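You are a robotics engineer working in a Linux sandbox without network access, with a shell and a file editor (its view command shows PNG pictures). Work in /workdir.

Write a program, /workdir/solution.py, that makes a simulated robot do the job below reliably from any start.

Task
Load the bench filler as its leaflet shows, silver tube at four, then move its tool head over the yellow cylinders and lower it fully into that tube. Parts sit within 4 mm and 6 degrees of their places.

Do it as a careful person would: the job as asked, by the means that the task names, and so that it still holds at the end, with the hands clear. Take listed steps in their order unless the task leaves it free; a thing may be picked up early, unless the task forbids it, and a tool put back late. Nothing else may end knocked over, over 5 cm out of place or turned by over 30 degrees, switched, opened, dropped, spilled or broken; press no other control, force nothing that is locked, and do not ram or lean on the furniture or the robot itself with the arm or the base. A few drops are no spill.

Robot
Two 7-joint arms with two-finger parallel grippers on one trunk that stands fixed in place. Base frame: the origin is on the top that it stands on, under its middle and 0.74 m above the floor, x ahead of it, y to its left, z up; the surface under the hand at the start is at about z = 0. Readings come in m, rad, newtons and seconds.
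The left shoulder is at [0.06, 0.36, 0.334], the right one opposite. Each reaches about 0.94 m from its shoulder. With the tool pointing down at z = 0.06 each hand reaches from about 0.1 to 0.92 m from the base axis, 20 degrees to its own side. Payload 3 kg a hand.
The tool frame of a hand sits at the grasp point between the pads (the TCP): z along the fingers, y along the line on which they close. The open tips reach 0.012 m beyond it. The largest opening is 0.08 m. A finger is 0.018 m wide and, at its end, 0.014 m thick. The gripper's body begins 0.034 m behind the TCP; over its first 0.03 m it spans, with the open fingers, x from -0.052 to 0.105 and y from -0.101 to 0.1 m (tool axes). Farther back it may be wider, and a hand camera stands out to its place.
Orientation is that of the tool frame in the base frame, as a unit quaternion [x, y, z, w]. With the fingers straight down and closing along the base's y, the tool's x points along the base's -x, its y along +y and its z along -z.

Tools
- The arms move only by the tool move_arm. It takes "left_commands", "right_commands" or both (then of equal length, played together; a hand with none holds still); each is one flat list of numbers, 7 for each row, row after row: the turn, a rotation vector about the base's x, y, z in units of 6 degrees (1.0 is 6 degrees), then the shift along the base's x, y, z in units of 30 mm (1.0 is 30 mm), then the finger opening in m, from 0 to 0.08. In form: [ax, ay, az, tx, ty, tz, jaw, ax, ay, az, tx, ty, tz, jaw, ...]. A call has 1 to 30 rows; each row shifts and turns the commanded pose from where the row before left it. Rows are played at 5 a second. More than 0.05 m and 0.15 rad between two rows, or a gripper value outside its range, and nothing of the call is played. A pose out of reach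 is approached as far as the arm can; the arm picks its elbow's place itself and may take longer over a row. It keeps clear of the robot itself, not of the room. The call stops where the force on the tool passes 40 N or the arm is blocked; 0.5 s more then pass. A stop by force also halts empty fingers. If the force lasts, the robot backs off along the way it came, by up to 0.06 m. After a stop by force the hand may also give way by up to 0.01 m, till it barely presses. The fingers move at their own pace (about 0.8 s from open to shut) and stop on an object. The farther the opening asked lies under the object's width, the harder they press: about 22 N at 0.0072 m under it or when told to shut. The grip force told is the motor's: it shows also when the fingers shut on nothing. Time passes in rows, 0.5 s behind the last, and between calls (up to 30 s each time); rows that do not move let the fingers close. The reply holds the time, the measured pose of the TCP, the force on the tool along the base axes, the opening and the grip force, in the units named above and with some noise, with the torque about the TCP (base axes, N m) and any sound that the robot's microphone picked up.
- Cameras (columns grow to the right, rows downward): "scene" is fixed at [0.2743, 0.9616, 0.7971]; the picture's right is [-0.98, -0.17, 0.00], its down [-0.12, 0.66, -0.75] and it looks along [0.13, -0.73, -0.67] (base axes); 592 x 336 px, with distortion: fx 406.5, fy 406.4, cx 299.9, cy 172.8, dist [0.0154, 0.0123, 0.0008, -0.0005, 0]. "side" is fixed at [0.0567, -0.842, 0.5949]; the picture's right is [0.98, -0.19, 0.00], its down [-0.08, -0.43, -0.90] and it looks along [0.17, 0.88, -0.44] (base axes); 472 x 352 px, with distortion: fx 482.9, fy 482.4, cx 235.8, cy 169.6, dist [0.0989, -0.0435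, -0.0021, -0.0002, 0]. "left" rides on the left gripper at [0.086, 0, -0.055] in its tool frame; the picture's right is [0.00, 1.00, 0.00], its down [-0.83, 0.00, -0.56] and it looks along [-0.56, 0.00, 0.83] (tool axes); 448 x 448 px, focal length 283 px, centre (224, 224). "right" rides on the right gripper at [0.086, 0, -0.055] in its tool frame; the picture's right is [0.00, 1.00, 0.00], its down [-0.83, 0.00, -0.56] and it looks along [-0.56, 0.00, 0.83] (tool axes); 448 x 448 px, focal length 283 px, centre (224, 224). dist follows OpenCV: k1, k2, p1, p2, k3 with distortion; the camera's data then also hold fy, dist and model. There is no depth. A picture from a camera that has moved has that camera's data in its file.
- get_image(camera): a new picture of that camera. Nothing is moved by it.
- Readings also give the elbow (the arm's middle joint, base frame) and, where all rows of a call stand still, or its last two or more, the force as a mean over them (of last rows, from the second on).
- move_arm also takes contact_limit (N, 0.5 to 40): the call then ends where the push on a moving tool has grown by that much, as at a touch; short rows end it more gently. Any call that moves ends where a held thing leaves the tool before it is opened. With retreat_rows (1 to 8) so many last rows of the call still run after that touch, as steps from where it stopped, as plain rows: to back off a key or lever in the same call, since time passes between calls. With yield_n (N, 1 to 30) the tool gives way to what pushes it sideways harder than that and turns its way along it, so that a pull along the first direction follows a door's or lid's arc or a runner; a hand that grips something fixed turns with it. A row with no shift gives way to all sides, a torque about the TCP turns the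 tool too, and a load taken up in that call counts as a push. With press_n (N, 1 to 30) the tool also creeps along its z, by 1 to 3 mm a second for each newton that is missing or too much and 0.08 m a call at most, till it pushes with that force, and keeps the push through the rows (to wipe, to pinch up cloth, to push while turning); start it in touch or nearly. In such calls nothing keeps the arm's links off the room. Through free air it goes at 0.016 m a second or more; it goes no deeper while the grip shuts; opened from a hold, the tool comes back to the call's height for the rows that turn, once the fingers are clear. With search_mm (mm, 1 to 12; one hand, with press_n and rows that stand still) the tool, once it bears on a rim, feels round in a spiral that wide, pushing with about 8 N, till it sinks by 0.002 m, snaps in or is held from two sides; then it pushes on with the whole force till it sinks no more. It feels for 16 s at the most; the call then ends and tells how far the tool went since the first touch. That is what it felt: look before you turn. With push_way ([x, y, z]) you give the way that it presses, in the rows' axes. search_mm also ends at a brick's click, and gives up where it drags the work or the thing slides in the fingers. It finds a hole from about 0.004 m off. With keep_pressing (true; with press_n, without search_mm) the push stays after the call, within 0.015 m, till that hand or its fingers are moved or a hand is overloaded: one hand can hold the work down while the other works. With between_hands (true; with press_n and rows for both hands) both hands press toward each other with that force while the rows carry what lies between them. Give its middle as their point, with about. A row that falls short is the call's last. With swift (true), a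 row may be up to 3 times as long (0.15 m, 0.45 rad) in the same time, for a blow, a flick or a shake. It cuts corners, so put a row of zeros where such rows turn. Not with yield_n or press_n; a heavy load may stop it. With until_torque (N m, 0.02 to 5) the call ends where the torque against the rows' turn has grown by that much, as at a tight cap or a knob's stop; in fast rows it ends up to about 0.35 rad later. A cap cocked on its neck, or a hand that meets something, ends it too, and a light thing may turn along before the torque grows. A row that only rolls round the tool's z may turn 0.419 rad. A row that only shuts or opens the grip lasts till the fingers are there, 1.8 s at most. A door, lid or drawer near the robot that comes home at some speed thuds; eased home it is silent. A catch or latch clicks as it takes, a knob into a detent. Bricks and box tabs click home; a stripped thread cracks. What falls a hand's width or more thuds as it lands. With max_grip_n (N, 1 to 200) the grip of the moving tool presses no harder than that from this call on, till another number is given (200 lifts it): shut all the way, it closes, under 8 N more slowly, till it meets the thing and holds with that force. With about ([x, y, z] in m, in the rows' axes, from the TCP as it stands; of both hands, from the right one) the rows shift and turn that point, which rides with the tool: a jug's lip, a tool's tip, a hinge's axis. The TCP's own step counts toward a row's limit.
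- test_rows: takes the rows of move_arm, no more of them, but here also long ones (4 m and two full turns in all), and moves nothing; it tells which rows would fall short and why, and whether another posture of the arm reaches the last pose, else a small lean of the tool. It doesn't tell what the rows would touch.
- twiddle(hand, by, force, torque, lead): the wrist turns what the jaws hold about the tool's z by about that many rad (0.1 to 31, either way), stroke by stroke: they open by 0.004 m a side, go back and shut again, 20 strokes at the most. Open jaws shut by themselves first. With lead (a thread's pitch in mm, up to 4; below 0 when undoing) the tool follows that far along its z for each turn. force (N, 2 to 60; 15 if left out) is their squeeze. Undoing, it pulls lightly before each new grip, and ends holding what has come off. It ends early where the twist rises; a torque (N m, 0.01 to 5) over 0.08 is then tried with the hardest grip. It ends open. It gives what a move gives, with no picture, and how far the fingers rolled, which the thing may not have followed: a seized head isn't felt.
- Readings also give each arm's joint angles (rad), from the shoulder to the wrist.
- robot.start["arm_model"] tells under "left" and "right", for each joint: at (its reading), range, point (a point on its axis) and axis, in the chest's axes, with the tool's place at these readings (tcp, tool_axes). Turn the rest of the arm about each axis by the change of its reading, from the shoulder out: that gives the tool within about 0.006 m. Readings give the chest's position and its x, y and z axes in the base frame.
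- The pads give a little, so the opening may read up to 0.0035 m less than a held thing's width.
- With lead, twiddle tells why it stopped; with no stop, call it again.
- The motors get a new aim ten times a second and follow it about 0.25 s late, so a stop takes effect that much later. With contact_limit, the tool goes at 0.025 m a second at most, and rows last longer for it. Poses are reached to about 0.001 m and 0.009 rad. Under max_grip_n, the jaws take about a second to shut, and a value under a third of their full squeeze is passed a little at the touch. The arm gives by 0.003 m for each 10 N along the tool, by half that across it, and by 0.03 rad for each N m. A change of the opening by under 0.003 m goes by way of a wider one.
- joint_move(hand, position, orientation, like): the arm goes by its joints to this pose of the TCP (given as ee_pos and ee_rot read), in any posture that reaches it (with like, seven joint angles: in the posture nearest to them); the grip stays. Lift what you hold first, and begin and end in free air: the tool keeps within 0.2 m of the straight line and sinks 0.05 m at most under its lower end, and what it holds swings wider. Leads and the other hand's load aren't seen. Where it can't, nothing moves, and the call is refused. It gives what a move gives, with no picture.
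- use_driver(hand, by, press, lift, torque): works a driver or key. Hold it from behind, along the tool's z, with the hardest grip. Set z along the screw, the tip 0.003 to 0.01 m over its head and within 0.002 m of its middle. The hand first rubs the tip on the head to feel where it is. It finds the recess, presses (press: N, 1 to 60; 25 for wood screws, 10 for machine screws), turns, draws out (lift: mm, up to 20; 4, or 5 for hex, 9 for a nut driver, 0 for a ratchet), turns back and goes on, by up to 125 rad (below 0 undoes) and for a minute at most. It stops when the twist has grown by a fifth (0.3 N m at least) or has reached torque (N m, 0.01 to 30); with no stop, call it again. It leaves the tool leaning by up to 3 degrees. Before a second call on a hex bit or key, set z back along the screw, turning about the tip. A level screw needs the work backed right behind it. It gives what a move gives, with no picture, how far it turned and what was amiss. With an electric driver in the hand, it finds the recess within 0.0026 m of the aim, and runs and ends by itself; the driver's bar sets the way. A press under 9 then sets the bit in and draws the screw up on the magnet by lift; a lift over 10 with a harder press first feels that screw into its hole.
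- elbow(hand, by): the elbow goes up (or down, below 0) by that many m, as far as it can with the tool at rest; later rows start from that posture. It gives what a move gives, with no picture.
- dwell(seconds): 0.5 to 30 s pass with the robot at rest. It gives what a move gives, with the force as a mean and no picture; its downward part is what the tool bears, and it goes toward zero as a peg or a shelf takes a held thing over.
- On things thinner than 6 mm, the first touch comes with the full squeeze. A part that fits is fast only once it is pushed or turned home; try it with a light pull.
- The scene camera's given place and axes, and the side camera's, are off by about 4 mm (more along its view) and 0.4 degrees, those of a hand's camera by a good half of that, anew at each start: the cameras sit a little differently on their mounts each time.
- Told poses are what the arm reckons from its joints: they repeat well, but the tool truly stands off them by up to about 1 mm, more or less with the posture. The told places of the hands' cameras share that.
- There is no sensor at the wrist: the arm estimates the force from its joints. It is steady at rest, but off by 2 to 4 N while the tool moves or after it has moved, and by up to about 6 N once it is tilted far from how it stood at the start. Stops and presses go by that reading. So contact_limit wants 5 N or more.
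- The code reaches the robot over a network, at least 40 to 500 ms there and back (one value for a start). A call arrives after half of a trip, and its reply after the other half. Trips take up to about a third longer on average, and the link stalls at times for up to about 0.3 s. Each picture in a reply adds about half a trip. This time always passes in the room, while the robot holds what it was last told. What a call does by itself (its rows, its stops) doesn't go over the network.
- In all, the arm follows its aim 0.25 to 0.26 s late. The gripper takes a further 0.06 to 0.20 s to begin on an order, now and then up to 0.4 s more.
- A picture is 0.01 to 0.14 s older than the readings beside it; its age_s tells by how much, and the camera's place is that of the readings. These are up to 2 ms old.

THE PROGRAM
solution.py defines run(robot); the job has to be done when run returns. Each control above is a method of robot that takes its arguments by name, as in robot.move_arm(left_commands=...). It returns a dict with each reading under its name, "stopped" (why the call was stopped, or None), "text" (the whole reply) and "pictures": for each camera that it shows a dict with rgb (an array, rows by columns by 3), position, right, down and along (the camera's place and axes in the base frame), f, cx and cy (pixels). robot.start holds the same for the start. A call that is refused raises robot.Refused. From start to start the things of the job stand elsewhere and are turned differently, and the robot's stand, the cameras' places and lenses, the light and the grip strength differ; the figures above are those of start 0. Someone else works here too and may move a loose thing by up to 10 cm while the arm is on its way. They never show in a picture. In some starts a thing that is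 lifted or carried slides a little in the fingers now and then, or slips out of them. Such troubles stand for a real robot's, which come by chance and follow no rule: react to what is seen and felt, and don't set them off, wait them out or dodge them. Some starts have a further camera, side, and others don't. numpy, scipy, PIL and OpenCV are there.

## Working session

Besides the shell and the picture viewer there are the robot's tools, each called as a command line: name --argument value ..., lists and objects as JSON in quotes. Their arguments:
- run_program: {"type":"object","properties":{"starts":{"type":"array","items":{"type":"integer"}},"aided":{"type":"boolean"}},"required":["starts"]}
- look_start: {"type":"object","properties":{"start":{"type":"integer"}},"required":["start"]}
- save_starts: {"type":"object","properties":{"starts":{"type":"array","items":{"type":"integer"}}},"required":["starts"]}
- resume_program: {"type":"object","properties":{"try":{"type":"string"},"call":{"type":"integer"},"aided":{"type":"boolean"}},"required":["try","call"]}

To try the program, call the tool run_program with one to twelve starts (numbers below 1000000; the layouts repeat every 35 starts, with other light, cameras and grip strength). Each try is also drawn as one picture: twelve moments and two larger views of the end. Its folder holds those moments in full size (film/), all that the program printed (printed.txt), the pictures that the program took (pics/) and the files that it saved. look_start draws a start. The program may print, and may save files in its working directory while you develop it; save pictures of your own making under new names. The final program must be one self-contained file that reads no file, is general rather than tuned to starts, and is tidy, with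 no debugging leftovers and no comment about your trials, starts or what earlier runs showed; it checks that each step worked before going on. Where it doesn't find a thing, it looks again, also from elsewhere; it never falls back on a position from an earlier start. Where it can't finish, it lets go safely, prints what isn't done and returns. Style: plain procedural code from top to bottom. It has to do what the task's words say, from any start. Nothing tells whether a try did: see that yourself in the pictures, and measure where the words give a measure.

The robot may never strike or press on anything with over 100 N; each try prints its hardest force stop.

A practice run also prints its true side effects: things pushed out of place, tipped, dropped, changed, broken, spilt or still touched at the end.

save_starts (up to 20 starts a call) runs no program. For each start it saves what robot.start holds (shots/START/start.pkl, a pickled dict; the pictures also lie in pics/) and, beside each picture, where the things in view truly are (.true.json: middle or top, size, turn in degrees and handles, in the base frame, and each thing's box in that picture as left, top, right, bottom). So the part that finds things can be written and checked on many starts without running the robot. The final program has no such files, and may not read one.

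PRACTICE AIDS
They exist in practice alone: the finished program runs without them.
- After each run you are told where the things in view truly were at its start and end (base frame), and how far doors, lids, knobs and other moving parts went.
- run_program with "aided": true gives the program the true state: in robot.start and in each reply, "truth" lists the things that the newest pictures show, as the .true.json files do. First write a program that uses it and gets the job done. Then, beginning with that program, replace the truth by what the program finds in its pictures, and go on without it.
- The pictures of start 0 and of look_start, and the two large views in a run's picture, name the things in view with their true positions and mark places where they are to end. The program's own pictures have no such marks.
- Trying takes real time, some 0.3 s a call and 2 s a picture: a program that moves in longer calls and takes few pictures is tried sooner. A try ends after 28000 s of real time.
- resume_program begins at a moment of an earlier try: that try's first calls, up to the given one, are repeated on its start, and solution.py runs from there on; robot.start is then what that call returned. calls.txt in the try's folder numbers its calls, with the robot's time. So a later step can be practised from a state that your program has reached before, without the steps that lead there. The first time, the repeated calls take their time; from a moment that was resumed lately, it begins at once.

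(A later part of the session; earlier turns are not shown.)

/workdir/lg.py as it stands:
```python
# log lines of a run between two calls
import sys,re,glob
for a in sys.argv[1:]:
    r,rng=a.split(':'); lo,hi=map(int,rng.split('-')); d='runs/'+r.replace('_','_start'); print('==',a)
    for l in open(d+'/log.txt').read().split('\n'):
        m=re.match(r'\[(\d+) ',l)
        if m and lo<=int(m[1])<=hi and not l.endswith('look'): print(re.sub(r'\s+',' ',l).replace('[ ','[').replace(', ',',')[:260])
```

```bash
cd /workdir; python lg.py 030_48:236-262; cat src/d_plan.py
```

```text
== 030_48:236-262
[237 351 p54] jm left [0.3888 0.5049 0.3637] qerr 0.006 [-0.702,-0.358,0.33,2.307,-0.058,1.574,-0.403]
[239 352 p55] locate tube 4 seated 0.88 true [0.471,0.52,0.063] err [-0.8 -0.4 -0.8] tilt 0.0/0 yaw 0.0
[239 352 p55] locate tube 4 seated 0.80 true [0.413,0.52,0.063] err [-0.6 -0.4 -0.8] tilt 0.0/0 yaw 0.0
[239 352 p55] locate tube 4 seated 0.82 true [0.355,0.52,0.063] err [-0.7 -0.5 -0.8] tilt 0.0/0 yaw 0.0
[239 352 p55] locate tube 4 seated 0.63 true [0.297,0.52,0.063] err [-0.7 -0.6 -0.8] tilt 0.0/0 yaw 0.0
[239 352 p55] locate tube 4 seated 0.81 true [0.239,0.52,0.063] err [-0.4 -0.6 -0.8] tilt 0.0/0 yaw 0.0
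[239 352 p55] locate tube 4 seated 0.73 true [0.297,0.52,0.063] err [-0.6 -0.5 -0.8] tilt 0.0/0 yaw 0.0
[239 352 p55] FOUND 18 seated 4 0.88 shine 0.47 False [0.4702 0.5196 0.0622]
[239 352 p55] FOUND 19 seated 4 0.80 shine 0.47 False [0.4124 0.5196 0.0622]
[239 352 p55] FOUND 20 seated 4 0.82 shine 0.50 False [0.3543 0.5195 0.0622]
[239 352 p55] FOUND 22 seated 4 0.81 shine 0.56 False [0.2386 0.5194 0.0622]
[239 352 p55] FOUND 23 seated 4 0.73 shine 0.87 True [0.2964 0.5195 0.0622]
[239 352 p55] CARRY tube 22 left cost 2.98 [0.2386 0.5194 0.1067] [0.33 -0.09 -0.94] to [0.3601 -0.0073 0.0281] [0.35 -0.7 -1.08 2.83 2.48 -0.55 -0.39]
[241 358 p55] jm left [0.4915 0.5913 0.4274] qerr 0.008 [-0.173,-0.531,-0.38,2.567,1.201,0.517,-0.391]
[241 358 p55] REFUSED joint_move it found no way there; nothing moved
[241 358 p55] refused left [-0.17,-0.53,-0.38,2.57,1.2,0.52,-0.39] [0.35,-0.7,-1.08,2.83,2.48,-0.55,-0.39]
[242 360 p55] jm left [0.3857 0.6562 0.31 ] qerr 0.018 [0.086,-0.618,-0.726,2.704,1.824,-0.017,-0.372]
[242 360 p55] REFUSED joint_move it found no way there; nothing moved
[242 360 p55] refused left [0.09,-0.62,-0.73,2.7,1.82,-0.02,-0.37] [0.35,-0.7,-1.08,2.83,2.48,-0.55,-0.39]
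[243 361 p55] jm left [0.3124 0.6127 0.227 ] qerr 0.059 [0.223,-0.677,-0.901,2.786,2.098,-0.29,-0.321]
[243 361 p55] REFUSED joint_move it found no way there; nothing moved
[243 361 p55] refused left [0.22,-0.68,-0.9,2.79,2.1,-0.29,-0.32] [0.35,-0.7,-1.08,2.83,2.48,-0.55,-0.39]
[244 362 p55] jm left [0.2741 0.5709 0.1947] qerr 0.039 [0.293,-0.705,-0.988,2.82,2.251,-0.426,-0.316]
[244 362 p55] REFUSED joint_move it found no way there; nothing moved
[244 362 p55] refused left [0.29,-0.7,-0.99,2.82,2.25,-0.43,-0.32] [0.35,-0.7,-1.08,2.83,2.48,-0.55,-0.39]
[244 362 p55] CARRY tube 20 left cost 2.28 [0.3543 0.5196 0.1067] [0. -0. -1.] to [0.3601 -0.0073 0.0281] [0.44 -0.72 -1.08 2.85 -0.84 0.89 -0.68]
[245 367 p55] jm left [0.3178 0.6436 0.2491] qerr 0.006 [0.024,-0.593,-1.253,2.695,0.592,0.916,-0.564]
[246 370 p55] jm left [0.3543 0.5196 0.1917] qerr 0.037 [0.41,-0.689,-1.045,2.85,-0.803,0.867,-0.71]
[249 372 p56] locate tube 1 seated 0.77 true [0.355,0.52,0.063] err [0.2 -0.7 -0.8] tilt 0.0/0 yaw 0.0
[249 372 p56] adjust [0.9 -0.2 -0. ] [-0. 0. -0.]
[250 373 p56] CARRY tube 20 left cost 2.32 [0.3552 0.5194 0.1067] [-0. -0. -1.] to [0.3601 -0.0073 0.0281] [0.44 -0.71 -1.08 2.84 -0.84 0.89 -0.68]
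[251 376 p56] jm left [0.3552 0.5194 0.1917] qerr 0.045 [0.412,-0.679,-1.044,2.847,-0.794,0.86,-0.714]
[254 378 p57] locate tube 1 seated 0.78 true [0.355,0.52,0.063] err [0.2 -0.5 -0.8] tilt 0.0/0 yaw 0.0
[254 378 p57] adjust [0. 0.2 -0. ] [0. -0. 0.]
[255 379 p57] CARRY tube 20 left cost 2.31 [0.3552 0.5196 0.1067] [-0. -0. -1.] to [0.3601 -0.0073 0.0281] [0.44 -0.71 -1.08 2.84 -0.84 0.89 -0.68]
[256 382 p57] jm left [0.3552 0.5196 0.1917] qerr 0.050 [0.407,-0.675,-1.038,2.848,-0.789,0.859,-0.716]
[259 385 p58] locate tube 1 seated 0.77 true [0.355,0.52,0.063] err [0.2 -0.7 -0.8] tilt 0.0/0 yaw 0.0
[259 385 p58] adjust [0. -0.2 0. ] [-0. 0. -0.]
[260 386 p58] CARRY tube 20 left cost 2.32 [0.3552 0.5194 0.1067] [-0. -0. -1.] to [0.3601 -0.0073 0.0281] [0.44 -0.71 -1.08 2.84 -0.84 0.89 -0.68]
[261 388 p58] jm left [0.3552 0.5194 0.1917] qerr 0.043 [0.412,-0.681,-1.045,2.848,-0.796,0.86,-0.712]
# ---------------------------------------------------------------- choosing grips

GRIP_HEIGHT = {"holder": 0.058, "tube": 0.102}
LOWER_GRIPS = {"holder": [0.03], "tube": [0.058, 0.014]}
WIDTH = {"holder": 2 * HOLDER_RADIUS, "tube": 0.025}
PICK_JAW = {"holder": 0.06, "tube": 0.042}
PUT_JAW = {"holder": 0.06, "tube": 0.04}
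ENTRY = {"holder": 0.014, "tube": 0.068}
HOME = {"holder": 0.002, "tube": 0.006}
LEAST_RISE = {"holder": 0.04, "tube": 0.07}
RISE = {"holder": 0.05, "tube": 0.085}
HARD = 5.0
SPINS = np.arange(0, 360, 15)
SYMMETRY = {"holder": 90, "tube": 15}
STROKES = np.arange(0, 0.125, 0.01)
GRID = 0.005

# Degrees between the fingers and a lying part; at the blind ones the camera looks along it.
LEANS, BLIND_LEANS = (-90, -30, 0, 20, 35, 45, 55, 65, 90), (-75, -60)

# Where the foot of a carried tube can pass the head: x in the filler's frame, and height.
GATES = ((-0.115, 0.13), (-0.095, 0.175), (-0.115, 0.175), (-0.095, 0.205), (-0.07, 0.24),
         (-0.06, 0.28))


def wariness(job, hand, poses, q):
    """A cost for each tool pose and posture that is like one in which a move has failed."""
    cost = np.zeros(len(q))
    for arm, failed in job["trouble"]:
        pose = tool_at(job, arm, failed)
        alike = np.abs(np.sum(poses * pose, axis=1)[:, :3]).min(axis=1) > 0.98
        apart = (links(q)[0][4] - links(failed)[0][4]) * [1, 1, 0.3]
        cost += 1.5 * alike * (length((poses - pose)[:, :3, 3] * [1, 1, 0.1]) < 0.015)
        cost += 1.5 * (arm == hand) * np.exp(-(length(apart) / 0.05) ** 2)
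    return cost


def stances(job, hand, poses, solids, jaw, sweep=None):
    """Free postures for any of the tool poses: for each, the pose's index, its angles, its cost."""
    index, found = [], [np.zeros((0, 7))]
    for k in np.flatnonzero(hand_gaps(hand, poses, solids, jaw) > 0.002):
        q = postures(job, hand, poses[k])
        q = q[strain(job, q) < strain(job, q[:1]) + 1.5]
        q = q[np.sort(np.unique(np.round(q[:, [2, 4]] / 0.45), axis=0, return_index=True)[1])][:12]
        index += [k] * len(q)
        found.append(q)
    index, q = np.array(index, int), np.vstack(found)
    if not len(q):
        return index, q, np.zeros(0)
    gap = clearance(job, hand, q, solids, jaw, sweep=sweep)
    cost = strain(job, q) + 4 * np.maximum(0, 1 - gap / 0.014) ** 2 + 0.5 * (1 - gap / 0.03) ** 2
    wary = wariness(job, hand, np.array(poses)[index], q)
    free = (gap > 0.002) & (wary < HARD)
    return index[free], q[free], (cost + wary)[free]


def is_free(job, hand, pose, jaw, without=()):
    """Whether the arm can take the tool from where it is to a pose nearby and has room there."""
    track = follow(job, hand, joints(job, hand), [pose])
    return (track is not None and clearance(job, hand, track, obstacles(job, hand, without), jaw,
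                                            sweep=UP * 0.03)[0] > 0)


def cheapest(plans):
    return min(filter(None, plans), key=lambda plan: plan["cost"], default=None)


def plan_pick(job, part, target):
    """The easiest way to take a part so that it can go to the target, or None."""
    kind, options = part["kind"], []
    sweep = UP * LEAST_RISE[kind]
    standing, to_lie = tilt(part["pose"]) < 0.3, bool(tilt(target) > 1)
    leans = range(-30, 31, 10) if standing else LEANS + BLIND_LEANS * (kind == "holder" or to_lie)
    source = shifted(part["pose"], UP * 0.004 * (not standing))
    heights = [GRIP_HEIGHT[kind]] + LOWER_GRIPS[kind] * to_lie
    for hand, lean, height in itertools.product(HANDS, leans, heights):
        solids = obstacles(job, hand, [part["name"]])
        grips = [frame(UP * height, pointing(spin, lean)) for spin in SPINS]
        i, from_q, from_cost = stances(job, hand, source @ grips, solids, PICK_JAW[kind], sweep)
        if not len(i):
            continue
        j, to_q, to_cost = stances(job, hand, target @ grips, solids, PUT_JAW[kind], sweep)
        if not len(j):
            continue
        onward = to_cost + 0.3 * length(from_q[:, None] - to_q)
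        onward[(SPINS[i, None] - SPINS[j]) % SYMMETRY[kind] != 0] = np.inf
        cost = (from_cost + onward.min(axis=1) + standing * max(-lean / 60, lean / 25)
                + 0.8 * (lean in BLIND_LEANS) + 0.6 * (hand != job["busy"]))
        options += [(cost[k], hand, source @ grips[i[k]], from_q[k])
                    for k in np.argsort(cost)[:5] if np.isfinite(cost[k])]
    for cost, hand, pose, q in sorted(options, key=lambda option: option[0]):
        hover = above(job, hand, q, PICK_JAW[kind], LEAST_RISE[kind], RISE[kind])
        if hover is not None:
            return {"part": part, "target": target, "hand": hand, "pose": pose, "hover": hover,
                    "cost": cost}
    return None


def plan_hovers(job, hand, poses, jaw, least, most, without=()):
    """(cost, hand, tool pose, posture above it) for the easiest of the tool poses."""
    index, q, cost = stances(job, hand, poses, obstacles(job, hand, without), jaw, UP * least)
    cost = cost + 0.3 * length(q - joints(job, hand)) + 0.6 * (hand != job["busy"])
    options = [(cost[k], hand, poses[index[k]], above(job, hand, q[k], jaw, least, most))
               for k in np.argsort(cost)[:8]]
    return [option for option in options if option[3] is not None]


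def plan_put(job, hand, part, target):
    """The hovers from which the held part can be lowered on to the target."""
    kind = part["kind"]
    poses = [target @ frame(rot=turn(2, np.radians(spin))) @ inverse(part["grip"])
             for spin in range(0, 360, SYMMETRY[kind])]
    return plan_hovers(job, hand, poses, PUT_JAW[kind], LEAST_RISE[kind], RISE[kind])


def plan_bypass(job, hand, part, target):
    """A short free chain of postures that takes a held part past the head to a hover, or none.

    A way that is high, or over the filler, counts more than a low one over the bare table.
    """
    def price(chain):
        path = links(np.linspace(chain[:-1], chain[1:], 4))[0][6] * MIRROR[hand] + job["shoulder"][hand]
        x, _, z = np.moveaxis(apply(inverse(head), (path[1:] + path[:-1]) / 2), -1, 0)
        return (np.sum(length(np.diff(path, axis=0)) * (1 + 2 * (x > LABEL_X)) * z / 0.25)
                + 0.03 * length(np.diff(chain, axis=0)).sum())

    @functools.cache
    def is_clear(a, b):
        return leg_is_free(job, hand, np.array(a), np.array(b), solids, load, 0.014)

    def beside(q, *shift):
        return follow(job, hand, q, [shifted(tool_at(job, hand, q), head[:3, :3] @ shift)])

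    start, jaw = joints(job, hand), opening(job, hand)
    head = job["filler"] @ frame((0, job["carriage"], 0))
    if not (inverse(head) @ target)[1, 3] < 0 < (inverse(head) @ tool(job, hand))[1, 3] - 0.04:
        return []
    solids = obstacles(job, hand) + arm_solids(job, OTHER[hand])
    load, hovers = part_balls(part["kind"], part["grip"]), plan_put(job, hand, part, target)
    poses = [head @ frame((x, 0, z), turn(2, np.radians(spin))) @ inverse(part["grip"])
             for x, z in GATES for spin in SPINS]
    _, gates, cost = stances(job, hand, poses, solids, jaw)
    if not hovers or not len(gates):
        return []
    forward = min(0, -0.07 - (inverse(head) @ tool(job, hand))[0, 3])
    lifts = [[start]] + [[start, beside(start, *shift)] for shift in (
        (0, 0, 0.04), (0, 0, 0.09), (0, 0, 0.14), (0, 0, 0.19), (forward, 0, 0.04), (forward, 0.03, 0.1))]
    chains = []
    for k in np.flatnonzero(clearance(job, hand, gates, solids, jaw, load) > 0.014):
        ease, _, _, hover = min(hovers, key=lambda option: option[0] + length(option[3] - gates[k]))
        before, after = beside(gates[k], 0, 0.06, 0), beside(gates[k], 0, -0.07, 0)
        for pieces in itertools.product(lifts, ([gates[k]], [gates[k], after], [before, after]),
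                                        ([hover], [beside(hover, -0.1, 0.04, 0.025), hover])):
            if all(stop is not None for stop in sum(pieces, [])):
                chain = np.vstack(sum(pieces, []))
                chains.append((price(chain) + 0.02 * (cost[k] + ease + len(chain)), chain))
    for _, chain in sorted(chains, key=lambda option: option[0]):
        if all(is_clear(tuple(a), tuple(b)) for a, b in zip(chain, chain[1:])):
            log("bypass", len(chain), "price %.2f" % _)  #DBG
            return chain[1:]
    log("NO BYPASS")  #DBG
    return []


def way_to_open(job, part, points):
    """For each of the points, how far the part would have to be pushed from there to open table."""
    def room(*heights):
        taken = [distance(solid, cells + UP * z) < 0
                 for solid in scenery(job, [part["name"]]) for z in heights]
        return GRID * ndimage.distance_transform_edt(~np.any(taken, axis=0))

    cells = np.moveaxis(np.mgrid[-0.15:WALL_X + 0.02:GRID, -0.7:1.1:GRID, 0:1][..., 0], 0, -1)
    along = apply(inverse(job["filler"]), cells)[..., 1]
    body = part_balls(part["kind"], part["pose"])
    is_open = ((room(0.06, 0.21) > 0.12) & (room(0.003) > 0.06) & (cells[..., 0] > 0.15)
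               & (along < RACK_Y))
    for shoulder in job["shoulder"].values():
        is_open &= length((cells - shoulder)[..., :2]) > 0.27
    toll = np.where(room(max(np.min(body[:, 2] - body[:, 3]), 0) + 0.004) > GRID, GRID, 20 * GRID)
    toll += 5 * GRID * (distance(filler_solids(job)["rail"], cells + UP * 0.06) < 0.02)
    for place in job["dead ends"]:
        toll += 4 * GRID * (length((cells - place)[..., :2]) < 0.025)
    far = np.where(is_open, 0.0, 2.0)
    for _ in range(200):
        far = np.minimum(far, cv2.erode(far, cv2.getStructuringElement(cv2.MORPH_CROSS, (3, 3))) + toll)
    return sample(far, (points - cells[0, 0])[..., 1::-1] / GRID)


def push_lines(job, part):
    """(way of the part, way of the fingers, free strokes) for pushes along and across a part.

    An edge beside the part may guide it straight, and a slanted push at its end swings it out.
    """
    middle, lines, standing = middle_of(part["kind"], part["pose"]), [], tilt(part["pose"]) < 0.3
    axis = (inverse(job["filler"]) @ part["pose"])[:3, 2]
    heading = np.pi / 4 if standing else np.arctan2(axis[1], axis[0])
    askew = (heading + np.pi / 4) % (np.pi / 2) - np.pi / 4
    for swing, quarter in itertools.product([0] + [-askew] * bool(standing or 0.03 < abs(askew) < 0.45),
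                                            range(4)):
        body = part_balls(part["kind"], frame(middle, turn(2, swing)) @ frame(-middle) @ part["pose"])
        way = job["filler"][:3, :3] @ turn(2, heading + swing + quarter * np.pi / 2)[:, 0]
        gap = gaps(body[:, :3] + UP * 0.002 + STROKES[:, None, None] * way, body[:, 3],
                   scenery(job, [part["name"]]))
        count = np.cumprod(gap > min(gap[0], 0) - 0.003).sum()
        lines += [(way, turn(2, np.radians(slant)) @ way, count if slant == 0 else min(count, 8))
                  for slant in ([0] if standing or quarter % 2 else [0, -30, 30]) if count > 3]
    return lines


def push_poses(hand, part, way, stroke, solids):
    """Tool poses just behind a part, and for each how much of the stroke has room for the hand."""
    across, span = np.cross(UP, way), abs(np.cross(UP, way) @ part["pose"][:3, 2]) * HEIGHT[part["kind"]]
    rots = [pointing(np.degrees(np.arctan2(way[1], way[0])) + yaw, lean) @ turn(0, roll)
            for yaw in range(0, 360, 30) for lean in range(-50, 70, 10)
            for roll in ([0, -0.35, 0.35] if lean % 30 == 0 else [0])]
    starts = []
    for aside in np.array([0, -1, 1]) * max(0.005, 0.3 * span):
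        line = middle_of(part["kind"], part["pose"]) + across * aside - way * np.mgrid[0:0.1:100j][:, None]
        edge = line[np.argmax(np.min([distance(s, line) for s in part_solids(part)], axis=0) > 0)]
        starts += [edge - 0.011 * way + UP * up for up in (0.001, 0.008, 0.013)]
    poses = np.array([frame(start, rot) @ frame(-UP * 0.005) for start in starts for rot in rots])
    close = np.arange(len(poses))
    for _ in range(10):
        close = close[hand_gaps(hand, poses[close], part_solids(part), 0) < 0.003]
        poses[close, :3, 3] -= 0.003 * way
    free, going = np.zeros(len(poses), int), np.delete(np.arange(len(poses)), close)
    for shift in stroke:
        going = going[hand_gaps(hand, frame(shift) @ poses[going], solids, 0) > 0.002]
        free[going] += 1
    best = free.reshape(len(starts), -1).argmax(axis=0) * len(rots) + np.arange(len(rots))
    best = best[free[best] > 2]
    return poses[best], free[best]


def push_stances(job, hand, part, way, stroke):
    """(cost, tool pose, hover, share of the stroke) for ways to push a part with shut fingers."""
    solids, options = obstacles(job, hand, [part["name"]]), []
    poses, free = push_poses(hand, part, way, stroke, solids)
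    index, q, cost = stances(job, hand, poses, solids, 0, UP * 0.06)
    cost += (2 * np.abs(poses[index, :3, 0] @ way * (poses[index, :3, 1] @ way))
             + 40 * (poses[index, 2, 3] - middle_of(part["kind"], part["pose"])[2]))
    for k in np.argsort(cost - 0.5 * free[index])[:20]:
        pose, track = poses[index[k]], [q[k]]
        for shift in stroke[1:free[index[k]]]:
            step = follow(job, hand, track[-1], [shifted(pose, shift)])
            if step is None or clearance(job, hand, step, solids, 0)[0] < 0.002:
                break
            track.append(step[0])
        hover = above(job, hand, q[k], 0, 0.06, 0.06)
        if hover is not None and len(track) > 2:
            options.append((cost[k], pose, hover, len(track)))
            if len(track) == free[index[k]]:
                break
    return options


def grip_ease(job, part, shift):
    """From 0 to 1, how easily a part could be gripped after a shift, with the head out of the way."""
    moved = {**part, "pose": shifted(part["pose"], shift)}
    along = apply(inverse(job["filler"]), middle_of(part["kind"], moved["pose"]))[1]
    place = max(CARRIAGE_HOME, CARRIAGE_ASIDE, key=lambda y: abs(y - along))
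    plan = plan_pick({**job, "carriage": place}, moved, moved["pose"])
    return np.clip(1.5 - plan["cost"] / HARD, 0, 1) if plan else 0.0


def plan_push(job, part):
    """The push that best frees a part for a grip, or takes it toward open table, or None."""
    lines, plans = push_lines(job, part), []
    shifts = np.reshape([STROKES[:, None] * (way + slanted) / 2 for way, slanted, _ in lines],
                        (-1, len(STROKES), 3))
    far = way_to_open(job, part, middle_of(part["kind"], part["pose"]) + shifts)
    gains = [(row - STROKES * (0.1 + length(way - slanted) / 4))[:count]
             for row, (way, slanted, count) in zip(np.minimum(far[:, :1] - far, 1.5 * STROKES), lines)]
    for gain, (way, slanted, count) in zip(gains, lines):
        for k in range(4, count * np.allclose(way, slanted), 4):
            gain[k] += 0.15 * grip_ease(job, part, STROKES[k] * way)
    for gain, (way, slanted, _) in sorted(zip(gains, lines), key=lambda pair: -pair[0].max()):
        stroke = STROKES[:4 + np.argmax(gain[3:]), None] * slanted
        for hand in HANDS * bool(gain.max() > (cheapest(plans)["gain"] if plans else 0)):
            plans += [{"part": part, "way": stroke[count - 1], "hand": hand, "pose": pose,
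                       "hover": hover, "gain": gain[count - 1], "cost": cost - 50 * gain[count - 1]}
                      for cost, pose, hover, count in push_stances(job, hand, part, way, stroke)
                      if gain[count - 1] > 0]
    return cheapest(plans)
```

```bash
cd /workdir; cat src/c_move.py; cat src/b_kin.py
```

```text
# ---------------------------------------------------------------- moving

def joints(job, hand):
    return np.array(job["now"][hand + "_joint angles"])


def tool(job, hand):
    now = job["now"]
    return frame(now[hand + "_ee_pos"], Rotation.from_quat(now[hand + "_ee_rot"]).as_matrix())


def opening(job, hand):
    return job["now"][hand + "_gripper_width"]


def force(job, hand):
    return np.array(job["now"][hand + "_contact_force"])


def play(job, hand, rows, **options):
    """Plays rows of (turn, shift) at the hand's set opening; returns why they were stopped."""
    rows = [[*np.degrees(w) / 6, *np.asarray(s) / 0.03, job["jaw"][hand]] for w, s in rows]
    for first in range(0, len(rows), 30):
        flat = np.ravel(rows[first:first + 30]).tolist()
        job["now"] = job["robot"].move_arm(**{hand + "_commands": flat}, **options)
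        if job["now"]["stopped"]:
            break
    return job["now"]["stopped"]


def still(count):
    return [(np.zeros(3), np.zeros(3))] * count


def straight(job, hand, goal, speed=0.1, **options):
    """Moves the tool on a straight line; returns why it was stopped, or None."""
    shift, swing = difference(job["aim"][hand], goal)
    count = int(max(length(shift) * 5 / speed, length(swing) / 0.08)) + 1
    stopped = play(job, hand, [(swing / count, shift / count)] * count, **options)
    short = length(difference(tool(job, hand), goal)[0]) > 0.008
    job["aim"][hand] = tool(job, hand) if stopped or short else goal
    return stopped


def above(job, hand, q, jaw, least, most):
    """The posture straight above q, as far between two heights as there is room, or None.

    The more the joints turn on the way, the less sure is the forearm's place.
    """
    pose, solids = tool_at(job, hand, q), obstacles(job, hand)
    track = follow(job, hand, q, [shifted(pose, UP * least * s) for s in (0, 0.33, 0.67, 1)])
    if track is None or forearm_gap(job, hand, track) < 0.004 + 0.04 * np.abs(track[-1] - q).max():
        return None
    wanted = min(clearance(job, hand, track[-1], solids, jaw)[0], 0.015) - 0.001
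    for height in np.linspace(least, most, int((most - least) / 0.02) + 2)[1:]:
        higher = follow(job, hand, track[-1], [shifted(pose, UP * height)])
        if higher is None or clearance(job, hand, higher, solids, jaw)[0] < wanted:
            break
        track = higher
    return track[-1]


def rise(job, hand, least, most=0.0):
    """Lifts the tool straight up: to a least height if it can, to another if there is ample room."""
    aim, q, jaw = job["aim"][hand], joints(job, hand), opening(job, hand)
    least, most = np.maximum([least, max(least, most)], aim[2, 3]) - aim[2, 3]
    fixed = scenery({**job, "parts": []})
    while least > 0 and (clearance(job, hand, q, fixed, jaw, sweep=UP * least)[0]
                         < min(clearance(job, hand, q, fixed, jaw)[0], 0) - 0.002):
        log("RISE CUT")  #DBG
        least -= 0.01
    top = above(job, hand, q, jaw, least, most)
    if top is not None:
        least = (tool_at(job, hand, top) - tool_at(job, hand, q))[2, 3]
    if least > 0.002:
        straight(job, hand, shifted(aim, UP * least))


def set_jaw(job, hand, width):
    if job["jaw"][hand] != width:
        job["jaw"][hand] = width
        play(job, hand, still(2))


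def leg_is_free(job, hand, a, b, solids, load, margin=0.018):
    """Whether the straight way in the joints keeps its distance; less is asked near tight ends."""
    if room_to_bend(np.linspace(a, b, 9)).min() < min(room_to_bend(a), room_to_bend(b), 0) - 0.01:
        return False
    jaw = max(job["jaw"][hand], opening(job, hand))
    centres, radii = arm_balls(job, hand, np.linspace(a, b, 7), jaw, load)
    way = length(np.diff(centres, axis=0)).sum(axis=0).max()
    for count in (7, int(way / 0.012) + 3):
        t = np.linspace(0, 1, count)
        if count != 7:
            centres, radii = arm_balls(job, hand, a + t[:, None] * (b - a), jaw, load)
        gap = gaps(centres, radii, solids)
        ends, away = gap[[0, -1], None], way * np.array([t, 1 - t])
        wanted = np.minimum(np.maximum(ends, 0) + 0.06 * away, ends + 0.3 * away).min(axis=0)
        if np.any(gap < np.minimum(wanted - 0.003, margin)):
            return False
    return True


def detours(job, hand, start, goal, scatter):
    """Postures above and round the way between two postures, and some drawn back from the table."""
    random, first = job["random"], tool_at(job, hand, start)
    shift, swing = difference(first, tool_at(job, hand, goal))
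    offsets = [(t, UP * height, np.zeros(3)) for t in (0, 0.5, 1) for height in (0.03, 0.07, 0.13, 0.2)]
    offsets += [(np.clip(random.uniform(-0.2, 1.2), 0, 1),
                 scatter * random.normal([0, 0, 0.03], [0.07, 0.05, 0.03]),
                 scatter * random.normal(0, [0.1, 0.1, 0.3])) for _ in range(200)]
    stops = np.linspace(start, goal, 5)
    stops[:, 0] += stops[:, 2]
    stops[:, 1:6] = (-0.5, 0, 2.0, 0, 1.64)
    for t, aside, twist in offsets:
        q = start + t * (goal - start)
        rot = Rotation.from_rotvec(t * swing).as_matrix() @ first[:3, :3]
        if length(difference(frame(rot=rot), tool_at(job, hand, q))[1]) > 0.8:
            rot = tool_at(job, hand, q)[:3, :3]
        pose = frame(first[:3, 3] + t * shift + aside, Rotation.from_rotvec(twist).as_matrix() @ rot)
        track = follow(job, hand, q, [pose])
        if track is not None:
            stops = np.vstack([stops, track])
    return stops


def search(job, hand, stops, solids, load):
    """A short free chain of postures from the first stop to the second, or None."""
    half = length((links((stops[:, None] + stops) / 2)[0][6] - links(stops)[0][6]) * [1, 1, 2])
    cost = 0.2 + 0.1 * length(stops[:, None] - stops) + half + half.T
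    before, queue = {}, [(0.0, 0.0, 0, 0)]
    while queue and 1 not in before:
        _, spent, i, j = heapq.heappop(queue)
        if j in before or j and not leg_is_free(job, hand, stops[i], stops[j], solids, load):
            continue
        before[j] = i
        nearest = np.argsort(cost[j])
        for k in {1, *nearest[:20], *nearest[20:80:3]} - set(before):
            heapq.heappush(queue, (spent + cost[j, k] + 1.2 * cost[k, 1], spent + cost[j, k], j, k))
    if 1 not in before:
        return None
    chain, way = [1], []
    while chain[0] != 0:
        chain.insert(0, before[chain[0]])
    while len(chain) > 1:
        skip = next(k for k in range(len(chain) - 1, 0, -1) if k == 1 or (
            cost[chain[0], chain[k]] < cost[chain[:k], chain[1:k + 1]].sum()
            and leg_is_free(job, hand, stops[chain[0]], stops[chain[k]], solids, load)))
        chain = chain[skip:]
        way.append(stops[chain[0]])
    return way


def wander(job, hand, q, solids, load):
    """Postures that short random moves lead to from a cramped one, the roomier the likelier."""
    found = [q]
    for _ in range(150):
        q = min(job["random"].choice(found, 4), key=lambda q: strain(job, q) - 8 * links(q)[0][6][2])
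        step = np.clip(q + job["random"].normal(0, 0.15, 7), *(job["range"] + [0.04, -0.04]).T)
        if (np.isfinite(strain(job, step)) and leg_is_free(job, hand, q, step, solids, load)
                and clearance(job, hand, step, solids, opening(job, hand), load)[0] > 0.008):
            found.append(step)
    return found[1:]


def route(job, hand, goal, solids, load):
    """Postures to pass through on a free way to the goal posture, or None."""
    stops = [joints(job, hand), goal]
    path = links(np.linspace(*stops, 3))[0][6]
    direct = load is None or length(path[1] - (path[0] + path[2]) / 2) < 0.05
    if direct and leg_is_free(job, hand, *stops, solids, load):
        return [goal]
    for scatter in (1, 2, 4):
        more = detours(job, hand, stops[0], goal, scatter)
        gap = clearance(job, hand, more, solids, opening(job, hand), load)
        stops += list(more[np.isfinite(strain(job, more)) & (gap > 0.012)])
        for end in stops[:2] * (scatter > 1):
            stops += wander(job, hand, end, solids, load)
        way = search(job, hand, np.array(stops), solids, load)
        if way is not None:
            return way
    return None


def swing_to(job, hand, q, splits=4):
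    """Moves an arm by its joints, in shorter legs where one sags or is refused."""
    path = links(np.linspace(joints(job, hand), q, 9))[0][6]
    sags = (path[:, 2].min() < path[[0, -1], 2].min() - 0.03
            or length(path - np.linspace(path[0], path[-1], 9)).max() > 0.15)
    if not sags:
        aim = tool_at(job, hand, q)
        try:
            job["now"] = job["robot"].joint_move(
                hand=hand, position=aim[:3, 3].tolist(), like=q.tolist(),
                orientation=Rotation.from_matrix(aim[:3, :3]).as_quat().tolist())
            log(" jm", hand, aim[:3, 3], "qerr %.3f" % np.abs(joints(job, hand) - q).max(), joints(job, hand).round(3).tolist())  #DBG
            there = not job["now"]["stopped"] and length(difference(tool(job, hand), aim)[0]) < 0.008
            job["aim"][hand] = aim if there else tool(job, hand)
            return there
        except job["robot"].Refused:
            log(" refused", hand, joints(job, hand).round(2).tolist(), q.round(2).tolist())  #DBG
            pass
    return (splits > 0 and swing_to(job, hand, (joints(job, hand) + q) / 2, splits - 1)
            and swing_to(job, hand, q, splits - 1))


def travel(job, hand, goal, load=None):
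    """Takes an arm to a posture, over any loose part if it can; returns whether it got there."""
    centres, radii = arm_balls(job, hand, np.array([joints(job, hand), goal]), OPEN, load)
    floor = layer(min(TUBE_HEIGHT, np.min(centres[..., 2] - radii) - 0.025))
    solids = obstacles(job, hand) + arm_solids(job, OTHER[hand]) + [floor]
    stops = route(job, hand, goal, solids, load)
    if stops is None: log("no route", hand, joints(job, hand), goal)  #DBG
    there = stops is not None and all(swing_to(job, hand, q) for q in stops)
    if not there and (load is None or opening(job, hand) > 0.01):
        job["trouble"].append((hand, goal))
    return there


def park(job, hand):
    return np.abs(joints(job, hand) - PARKED).max() < 0.3 or travel(job, hand, PARKED)


def bring(job, hand, goal, jaw):
    """Parks the other arm and takes an empty hand to a posture; returns whether it got there."""
    park(job, OTHER[hand])
    job["busy"] = hand
    set_jaw(job, hand, jaw)
    return travel(job, hand, goal)


# ---------------------------------------------------------------- kinematics

def links(q):
    """Origins and axes of a right arm's links, from its shoulder, for rows of joint angles."""
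    rots = [turn(2, q[..., 0])]
    for k in range(1, 7):
        rots.append(rots[-1] @ turn(2 - k % 2, q[..., k]))
    elbow = rots[2] @ UPPER_ARM
    wrist = elbow + rots[3] @ FOREARM
    tcp = wrist + rots[5] @ WRIST
    return [0 * tcp] * 3 + [elbow, wrist, wrist, tcp], rots


def to_arm(job, hand, pose):
    """A base pose as a right arm with its shoulder at the origin would see it."""
    m = MIRROR[hand]
    return frame((pose[:3, 3] - job["shoulder"][hand]) * m, pose[:3, :3] * np.outer(m, m))


def tool_at(job, hand, q):
    origins, rots = links(q)
    m = MIRROR[hand]
    return frame(origins[6] * m + job["shoulder"][hand], rots[6] * np.outer(m, m))


def room_to_bend(q):
    """How much farther the elbow can bend before the forearm meets a side of the shoulder."""
    return 2.86 + 0.3 * np.cos(q[..., 2]) ** 2 - q[..., 3]


def strain(job, q):
    """How awkward postures are: near a joint's limit, or with the elbow swung aside."""
    room = np.minimum(q - job["range"][:, 0], job["range"][:, 1] - q)
    wanted = np.array([0.5, 0.4, 0.5, 0.2, 0.5, 0.4, 0.4])
    cost = 3.5 * np.sum(np.maximum(0, 1 - room / wanted) ** 2, axis=-1)
    cost = cost + 0.15 * q[..., 2] ** 2 + 0.2 * q[..., 4] ** 2 + 0.03 * q[..., 0] ** 2
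    cost = cost + 4 * np.maximum(0, 1.2 - q[..., 3]) ** 2
    return np.where((room.min(axis=-1) > 0.02) & (q[..., 3] > 0.65) & (room_to_bend(q) > 0), cost, np.inf)


def postures(job, hand, pose):
    """The joint angles that reach a pose, one set for each of many angles of the last joint."""
    goal = to_arm(job, hand, pose)
    q7 = np.tile(np.linspace(*job["range"][6], 96), 2)
    branch = np.repeat([1.0, -1.0], 96)
    rot6 = goal[:3, :3] @ turn(2, -q7)
    wrist = goal[:3, 3] - rot6 @ WRIST
    a, b = length(UPPER_ARM), length(FOREARM)
    with np.errstate(invalid="ignore"):
        q4 = (np.arccos((length(wrist) ** 2 - a * a - b * b) / (2 * a * b))
              + np.arcsin(UPPER_ARM[0] / a) - np.arcsin(FOREARM[0] / b))
        in4 = FOREARM + turn(1, -q4) @ UPPER_ARM
        in6 = np.einsum("nij,ni->nj", rot6, wrist)
        q6 = (branch * np.arccos(in4[:, 2] / np.hypot(in6[:, 0], in6[:, 2]))
              - np.arctan2(in6[:, 0], in6[:, 2]))
        q6 = (q6 + 1.8) % (2 * np.pi) - 1.8
        in5 = np.einsum("nij,nj->ni", turn(1, q6), in6)
        q5 = np.angle((in4[:, 0] + 1j * in4[:, 1]) * (in5[:, 0] - 1j * in5[:, 1]))
        rot3 = rot6 @ turn(1, -q6) @ turn(2, -q5) @ turn(1, -q4)
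        q = np.vstack([np.column_stack([
            np.arctan2(s * rot3[:, 1, 2], s * rot3[:, 0, 2]), s * np.arccos(rot3[:, 2, 2]),
            np.arctan2(s * rot3[:, 2, 1], -s * rot3[:, 2, 0]), q4, q5, q6, q7]) for s in (1, -1)])
        cost = strain(job, q)
    order = np.argsort(cost)
    return q[order[cost[order] < 7]]


def follow(job, hand, q, poses):
    """The postures in which the arm passes through nearby poses from q, or None."""
    track = []
    for pose in poses:
        goal = to_arm(job, hand, pose)
        for _ in range(25):
            origins, rots = links(q)
            error = np.concatenate(difference(frame(origins[6], rots[6]), goal))
            if length(error) < 3e-4:
                break
            axes = np.array([rots[k][:, 2 - k % 2] for k in range(7)])
            jacobian = np.hstack([np.cross(axes, origins[6] - np.array(origins)), axes]).T
            room = np.minimum(q - job["range"][:, 0], job["range"][:, 1] - q)
            ease = np.clip(room / 0.15, 0.05, 1) ** 2
            step = ease * (jacobian.T @ np.linalg.solve(
                (jacobian * ease) @ jacobian.T + 1e-5 * np.eye(6), error))
            q = q + step * min(1.0, 0.2 / np.abs(step).max())
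        else:
            return None
        if not np.isfinite(strain(job, q)):
            return None
        track.append(q)
    return np.array(track)


# ---------------------------------------------------------------- room to move

def balls(start, end, count, radius):
    return np.column_stack([np.linspace(start, end, count), np.full(count, radius)])


def hand_balls(jaw):
    """Balls (x, y, z, radius) that fill the hand, in the tool frame of a right arm."""
    parts = [balls((x, -0.09, -0.045), (x, 0.09, -0.045), 15, 0.0125) for x in (-0.01, 0.01)]
    parts += [balls((0, -0.08, z), (0, 0.08, z), 9, 0.026) for z in (-0.062, -0.083)]
    parts += [balls((0, 0.085, -0.105), (0, 0.06, -0.105), 2, 0.023),
              balls((0, 0, -0.085), (0, 0, -0.085), 1, 0.036),
              balls((0, 0, -0.12), (0, 0, -0.15), 2, 0.047),
              balls((-0.012, -0.068, -0.118), (0.012, -0.068, -0.118), 2, 0.023),
              balls((-0.039, 0, -0.05), (-0.039, 0, -0.07), 2, 0.018),
              balls((0.04, 0, -0.084), (0.07, 0, -0.072), 3, 0.01),
              balls((0.093, 0, -0.062), (0.093, 0, -0.062), 1, 0.02)]
    for s in (-1, 1):
        parts += [balls((x, s * (jaw / 2 + 0.007), -0.005), (x, s * (jaw / 2 + 0.007), 0.005),
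                        2, 0.0075) for x in (-0.003, 0.003)]
        parts += [balls((x, s * (jaw / 2 + 0.012), -0.016), (x, s * (jaw / 2 + 0.018), -0.028),
                        2, 0.009) for x in (-0.004, 0.004)]
    return np.vstack(parts)


LINK_BALLS = {
    3: np.vstack([balls((0, -0.05, 0), (0, 0.05, 0), 2, 0.065),
                  balls((-0.07, 0, 0.06), (-0.0825, 0, 0.17), 3, 0.062)]),
    4: np.vstack([balls((0, 0.06, -0.17), (0, 0.09, -0.06), 4, 0.038),
                  balls((0, 0.04, 0), (0, 0.078, 0), 2, 0.056)]),
    5: np.vstack([balls((0, -0.012, 0), (-0.04, -0.008, -0.005), 2, 0.053),
                  balls((-0.088, 0, 0.03), (-0.088, 0, -0.055), 4, 0.047)]),
}


def arm_balls(job, hand, q, jaw, load=None):
    """Centres (postures x balls x 3) and radii of an arm and of a load given in its tool frame."""
    origins, rots = links(np.atleast_2d(q))
    groups = list(LINK_BALLS.items()) + [(6, hand_balls(jaw))]
    if load is not None:
        groups.append((6, load * np.append(MIRROR[hand], 1)))
    centres = np.concatenate([b[:, :3] @ rots[k].transpose(0, 2, 1) + origins[k][:, None]
                              for k, b in groups], axis=1)
    return (centres * MIRROR[hand] + job["shoulder"][hand],
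            np.concatenate([b[:, 3] for _, b in groups]))


def part_balls(kind, pose):
    if kind == "holder":
        edge = FLANGE_HALF - 0.005
        found = np.vstack([balls((0, 0, 0.024), (0, 0, 0.056), 3, 0.025)]
                          + [balls((x, -edge, 0.005), (x, edge, 0.005), 4, 0.007)
                             for x in np.linspace(-edge, edge, 4)])
    else:
        found = balls((0, 0, 0.01), (0, 0, TUBE_HEIGHT - 0.01), 9, TUBE_RADIUS + 0.001)
    return np.column_stack([apply(pose, found[:, :3]), found[:, 3]])


def box(pose, x, y, z, rounding=0.0):
    """A solid between limits in a pose's axes; the rounding of its upright edges makes rods."""
    limits = np.array([x, y, z], float)
    half = (limits[:, 1] - limits[:, 0]) / 2 - [rounding, rounding, 0]
    return inverse(pose @ frame(limits.mean(axis=1))), half, rounding


def rod(pose, radius, z):
    return box(pose, (-radius, radius), (-radius, radius), z, radius)


def layer(height):
    return box(frame(), (-2, 2), (-2, 2), (-1, height))


def part_solids(part):
    if part["kind"] == "holder":
        side = (-FLANGE_HALF, FLANGE_HALF)
        return [rod(part["pose"], HOLDER_RADIUS, (0, HOLDER_HEIGHT)),
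                box(part["pose"], side, side, (0, FLANGE_HEIGHT))]
    return [rod(part["pose"], TUBE_RADIUS, (0, TUBE_HEIGHT))]


def card_solid(foot, slack):
    """A card that leans back from the middle of its foot, with the room under it."""
    return box(foot @ frame(rot=turn(1, CARD_LEAN - 0.06)), (-slack, 0.2),
               (-CARD_WIDTH / 2 - 2 * slack, CARD_WIDTH / 2 + 2 * slack), (-slack, CARD_LENGTH + 0.02))


def filler_solids(job):
    """The filler and what stands round it, by name."""
    base = job["filler"]
    carriage = base @ frame((0, job["carriage"], 0))
    head = carriage @ frame((0, 0, -job["lowered"]))
    return {
        "plate": box(base, (-0.055, 0.096), (-0.204, 0.299), (0, PLATE_TOP)),
        "strip": box(base, (-0.053, -0.035), (-0.197, 0.197), (0, NEST_FLOOR)),
        "tray": box(base, (-0.035, 0.036), (-0.199, 0.199), (0, NEST_RIM)),
        "rail": box(base, (0.063, 0.091), (-0.19, 0.29), (0.057, 0.105)),
        "near post": box(base, (0.067, 0.093), (-0.202, -0.179), (0, 0.112)),
        "far post": box(base, (0.067, 0.093), (0.275, 0.298), (0, 0.112)),
        "slide": box(carriage, (0.06, 0.094), (-0.019, 0.019), (0.057, 0.114)),
        "column": box(carriage, (0.04, 0.067), (-0.015, 0.015), (0.05, 0.287)),
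        "knob": rod(carriage @ frame((KNOB_X, 0, 0)), KNOB_RADIUS, (0.287, KNOB_TOP)),
        "hopper": box(head, (-0.029, 0.029), (-0.041, 0.041), (0.25, 0.288)),
        "funnel": box(head, (-0.022, 0.045), (-0.028, 0.028), (0.225, 0.25)),
        "bracket": box(head, (-0.022, 0.045), (-0.014, 0.014), (0.192, 0.225)),
        "handle": box(head, (-0.063, -0.022), (-0.011, 0.011), (0.2, HANDLE_TOP)),
        "nozzle": rod(head, 0.006, (0.169, 0.2)),
        "rack": box(base @ frame((RACK_X, RACK_Y, 0)), (-0.145, 0.145), (-0.026, 0.026),
                    (0, RACK_TOP)),
        "leaflet": (card_solid(base @ frame((LEAFLET_X, LEAFLET_Y, 0)), 0.035) if job["leaflet"] is None
                    else card_solid(job["leaflet"], 0.003)),
        "hose chart": card_solid(base @ frame((0.167, -0.735, 0)), 0.01),
        "test plate": box(base, (0.085, 0.2), (-1.1, -0.43), (0, 0.05)),
        "hoses": box(base, (-0.22, 0.09), (-1.1, -0.47), (0, 0.016)),
    }


def room_solids(job):
    """The wall behind the table, the robot's own mast and the feet of its arms."""
    solids = [box(frame(), (WALL_X, 1.2), (-1.5, 1.5), (0, 1.5)),
              rod(frame(), 0.05, (0, 0.09)),
              box(frame(), (-0.12, 0.06), (-0.035, 0.035), (0.04, 0.1)),
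              rod(frame((0, 0, 0.05), turn(1, -0.26)), 0.04, (0, 1.2))]
    for shoulder in job["shoulder"].values():
        foot = frame(shoulder * [1, 1, 0])
        solids += [box(foot, (-0.155, 0.078), (-0.097, 0.097), (0, 0.05), 0.07),
                   rod(foot, 0.072, (0, 0.22)), rod(foot, 0.1, (0.22, 0.4))]
    return solids


def scenery(job, without=()):
    """All that stands on the table, but for the named pieces and parts."""
    solids = room_solids(job)
    if job["filler"] is not None:
        solids += [s for name, s in filler_solids(job).items() if name not in without]
    for part in job["parts"]:
        if part["name"] not in without:
            solids += part_solids(part)
    return solids


def obstacles(job, hand, without=()):
    """What an arm keeps off: the scenery, a zone round each shoulder, and the table while unseen."""
    solids = [rod(frame(shoulder), 0.108, (-0.29, 0.07)) for shoulder in job["shoulder"].values()]
    solids.append(rod(frame(job["shoulder"][OTHER[hand]]), 0.145, (-0.13, 0.4)))
    if job["filler"] is None:
        solids.append(box(frame(), (0.2, 1), (-1, 1), (0, KNOB_TOP)))
    return solids + scenery(job, without)


def arm_solids(job, hand):
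    origins, rots = links(joints(job, hand))
    m = MIRROR[hand]
    return [box(frame(origins[k] * m + job["shoulder"][hand], rots[k] * np.outer(m, m)), x, y, z)
            for k, x, y, z in ((2, (-0.07, 0.15), (-0.12, 0.12), (0, 0.38)),
                               (3, (-0.16, 0.06), (-0.13, 0.13), (-0.06, 0.45)),
                               (6, (-0.07, 0.12), (-0.11, 0.11), (-0.3, 0.02)))]


def distance(solid, points):
    to_solid, half, rounding = solid
    over = np.abs(apply(to_solid, points)) - half
    flat = (np.hypot(np.maximum(over[..., 0], 0), np.maximum(over[..., 1], 0))
            + np.minimum(np.maximum(over[..., 0], over[..., 1]), 0) - rounding)
    return (np.hypot(np.maximum(flat, 0), np.maximum(over[..., 2], 0))
            + np.minimum(np.maximum(flat, over[..., 2]), 0))


def gaps(centres, radii, solids, enough=0.03):
    """For each set of balls, its gap to the solids and, more leniently, the table, up to enough."""
    height = (centres[..., 2] - radii).min(axis=1)
    gap = np.minimum(enough, np.minimum(height + 0.008, 9 * height))
    low = (centres - radii[:, None]).min(axis=1) - enough
    high = (centres + radii[:, None]).max(axis=1) + enough
    for solid in solids:
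        to_solid, half, rounding = solid
        middle = -to_solid[:3, 3] @ to_solid[:3, :3]
        extent = (half + rounding) @ np.abs(to_solid[:3, :3])
        near = np.all((low < middle + extent) & (high > middle - extent), axis=1) & (gap > -0.01)
        if near.any():
            gap[near] = np.minimum(gap[near], (distance(solid, centres[near]) - radii).min(axis=1))
    return gap


def hand_gaps(hand, poses, solids, jaw):
    """The gap of the hand alone in each of the tool poses."""
    body, poses = hand_balls(jaw), np.reshape(poses, (-1, 4, 4))
    centres = (body[:, :3] * MIRROR[hand]) @ poses[:, :3, :3].transpose(0, 2, 1) + poses[:, None, :3, 3]
    return gaps(centres, body[:, 3], solids)


def forearm_gap(job, hand, track):
    """The least gap between the forearm and the filler in any of the postures."""
    centres, radii = arm_balls(job, hand, track, 0)
    count = len(LINK_BALLS[3]) + len(LINK_BALLS[4])
    solids = [] if job["filler"] is None else filler_solids(job).values()
    return gaps(centres[:, :count], radii[:count], solids, 0.1).min()


def clearance(job, hand, q, solids, jaw, load=None, sweep=None):
    """The arm's gap in each posture, also while it is shifted from there by the sweep."""
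    centres, radii = arm_balls(job, hand, q, jaw, load)
    gap = gaps(centres, radii, solids)
    if sweep is not None:
        for share in np.linspace(0, 1, int(length(sweep) / 0.03) + 2)[1:]:
            free = gap > -0.004
            if free.any():
                gap[free] = np.minimum(gap[free], gaps(centres[free] + share * sweep, radii, solids))
    return gap
```

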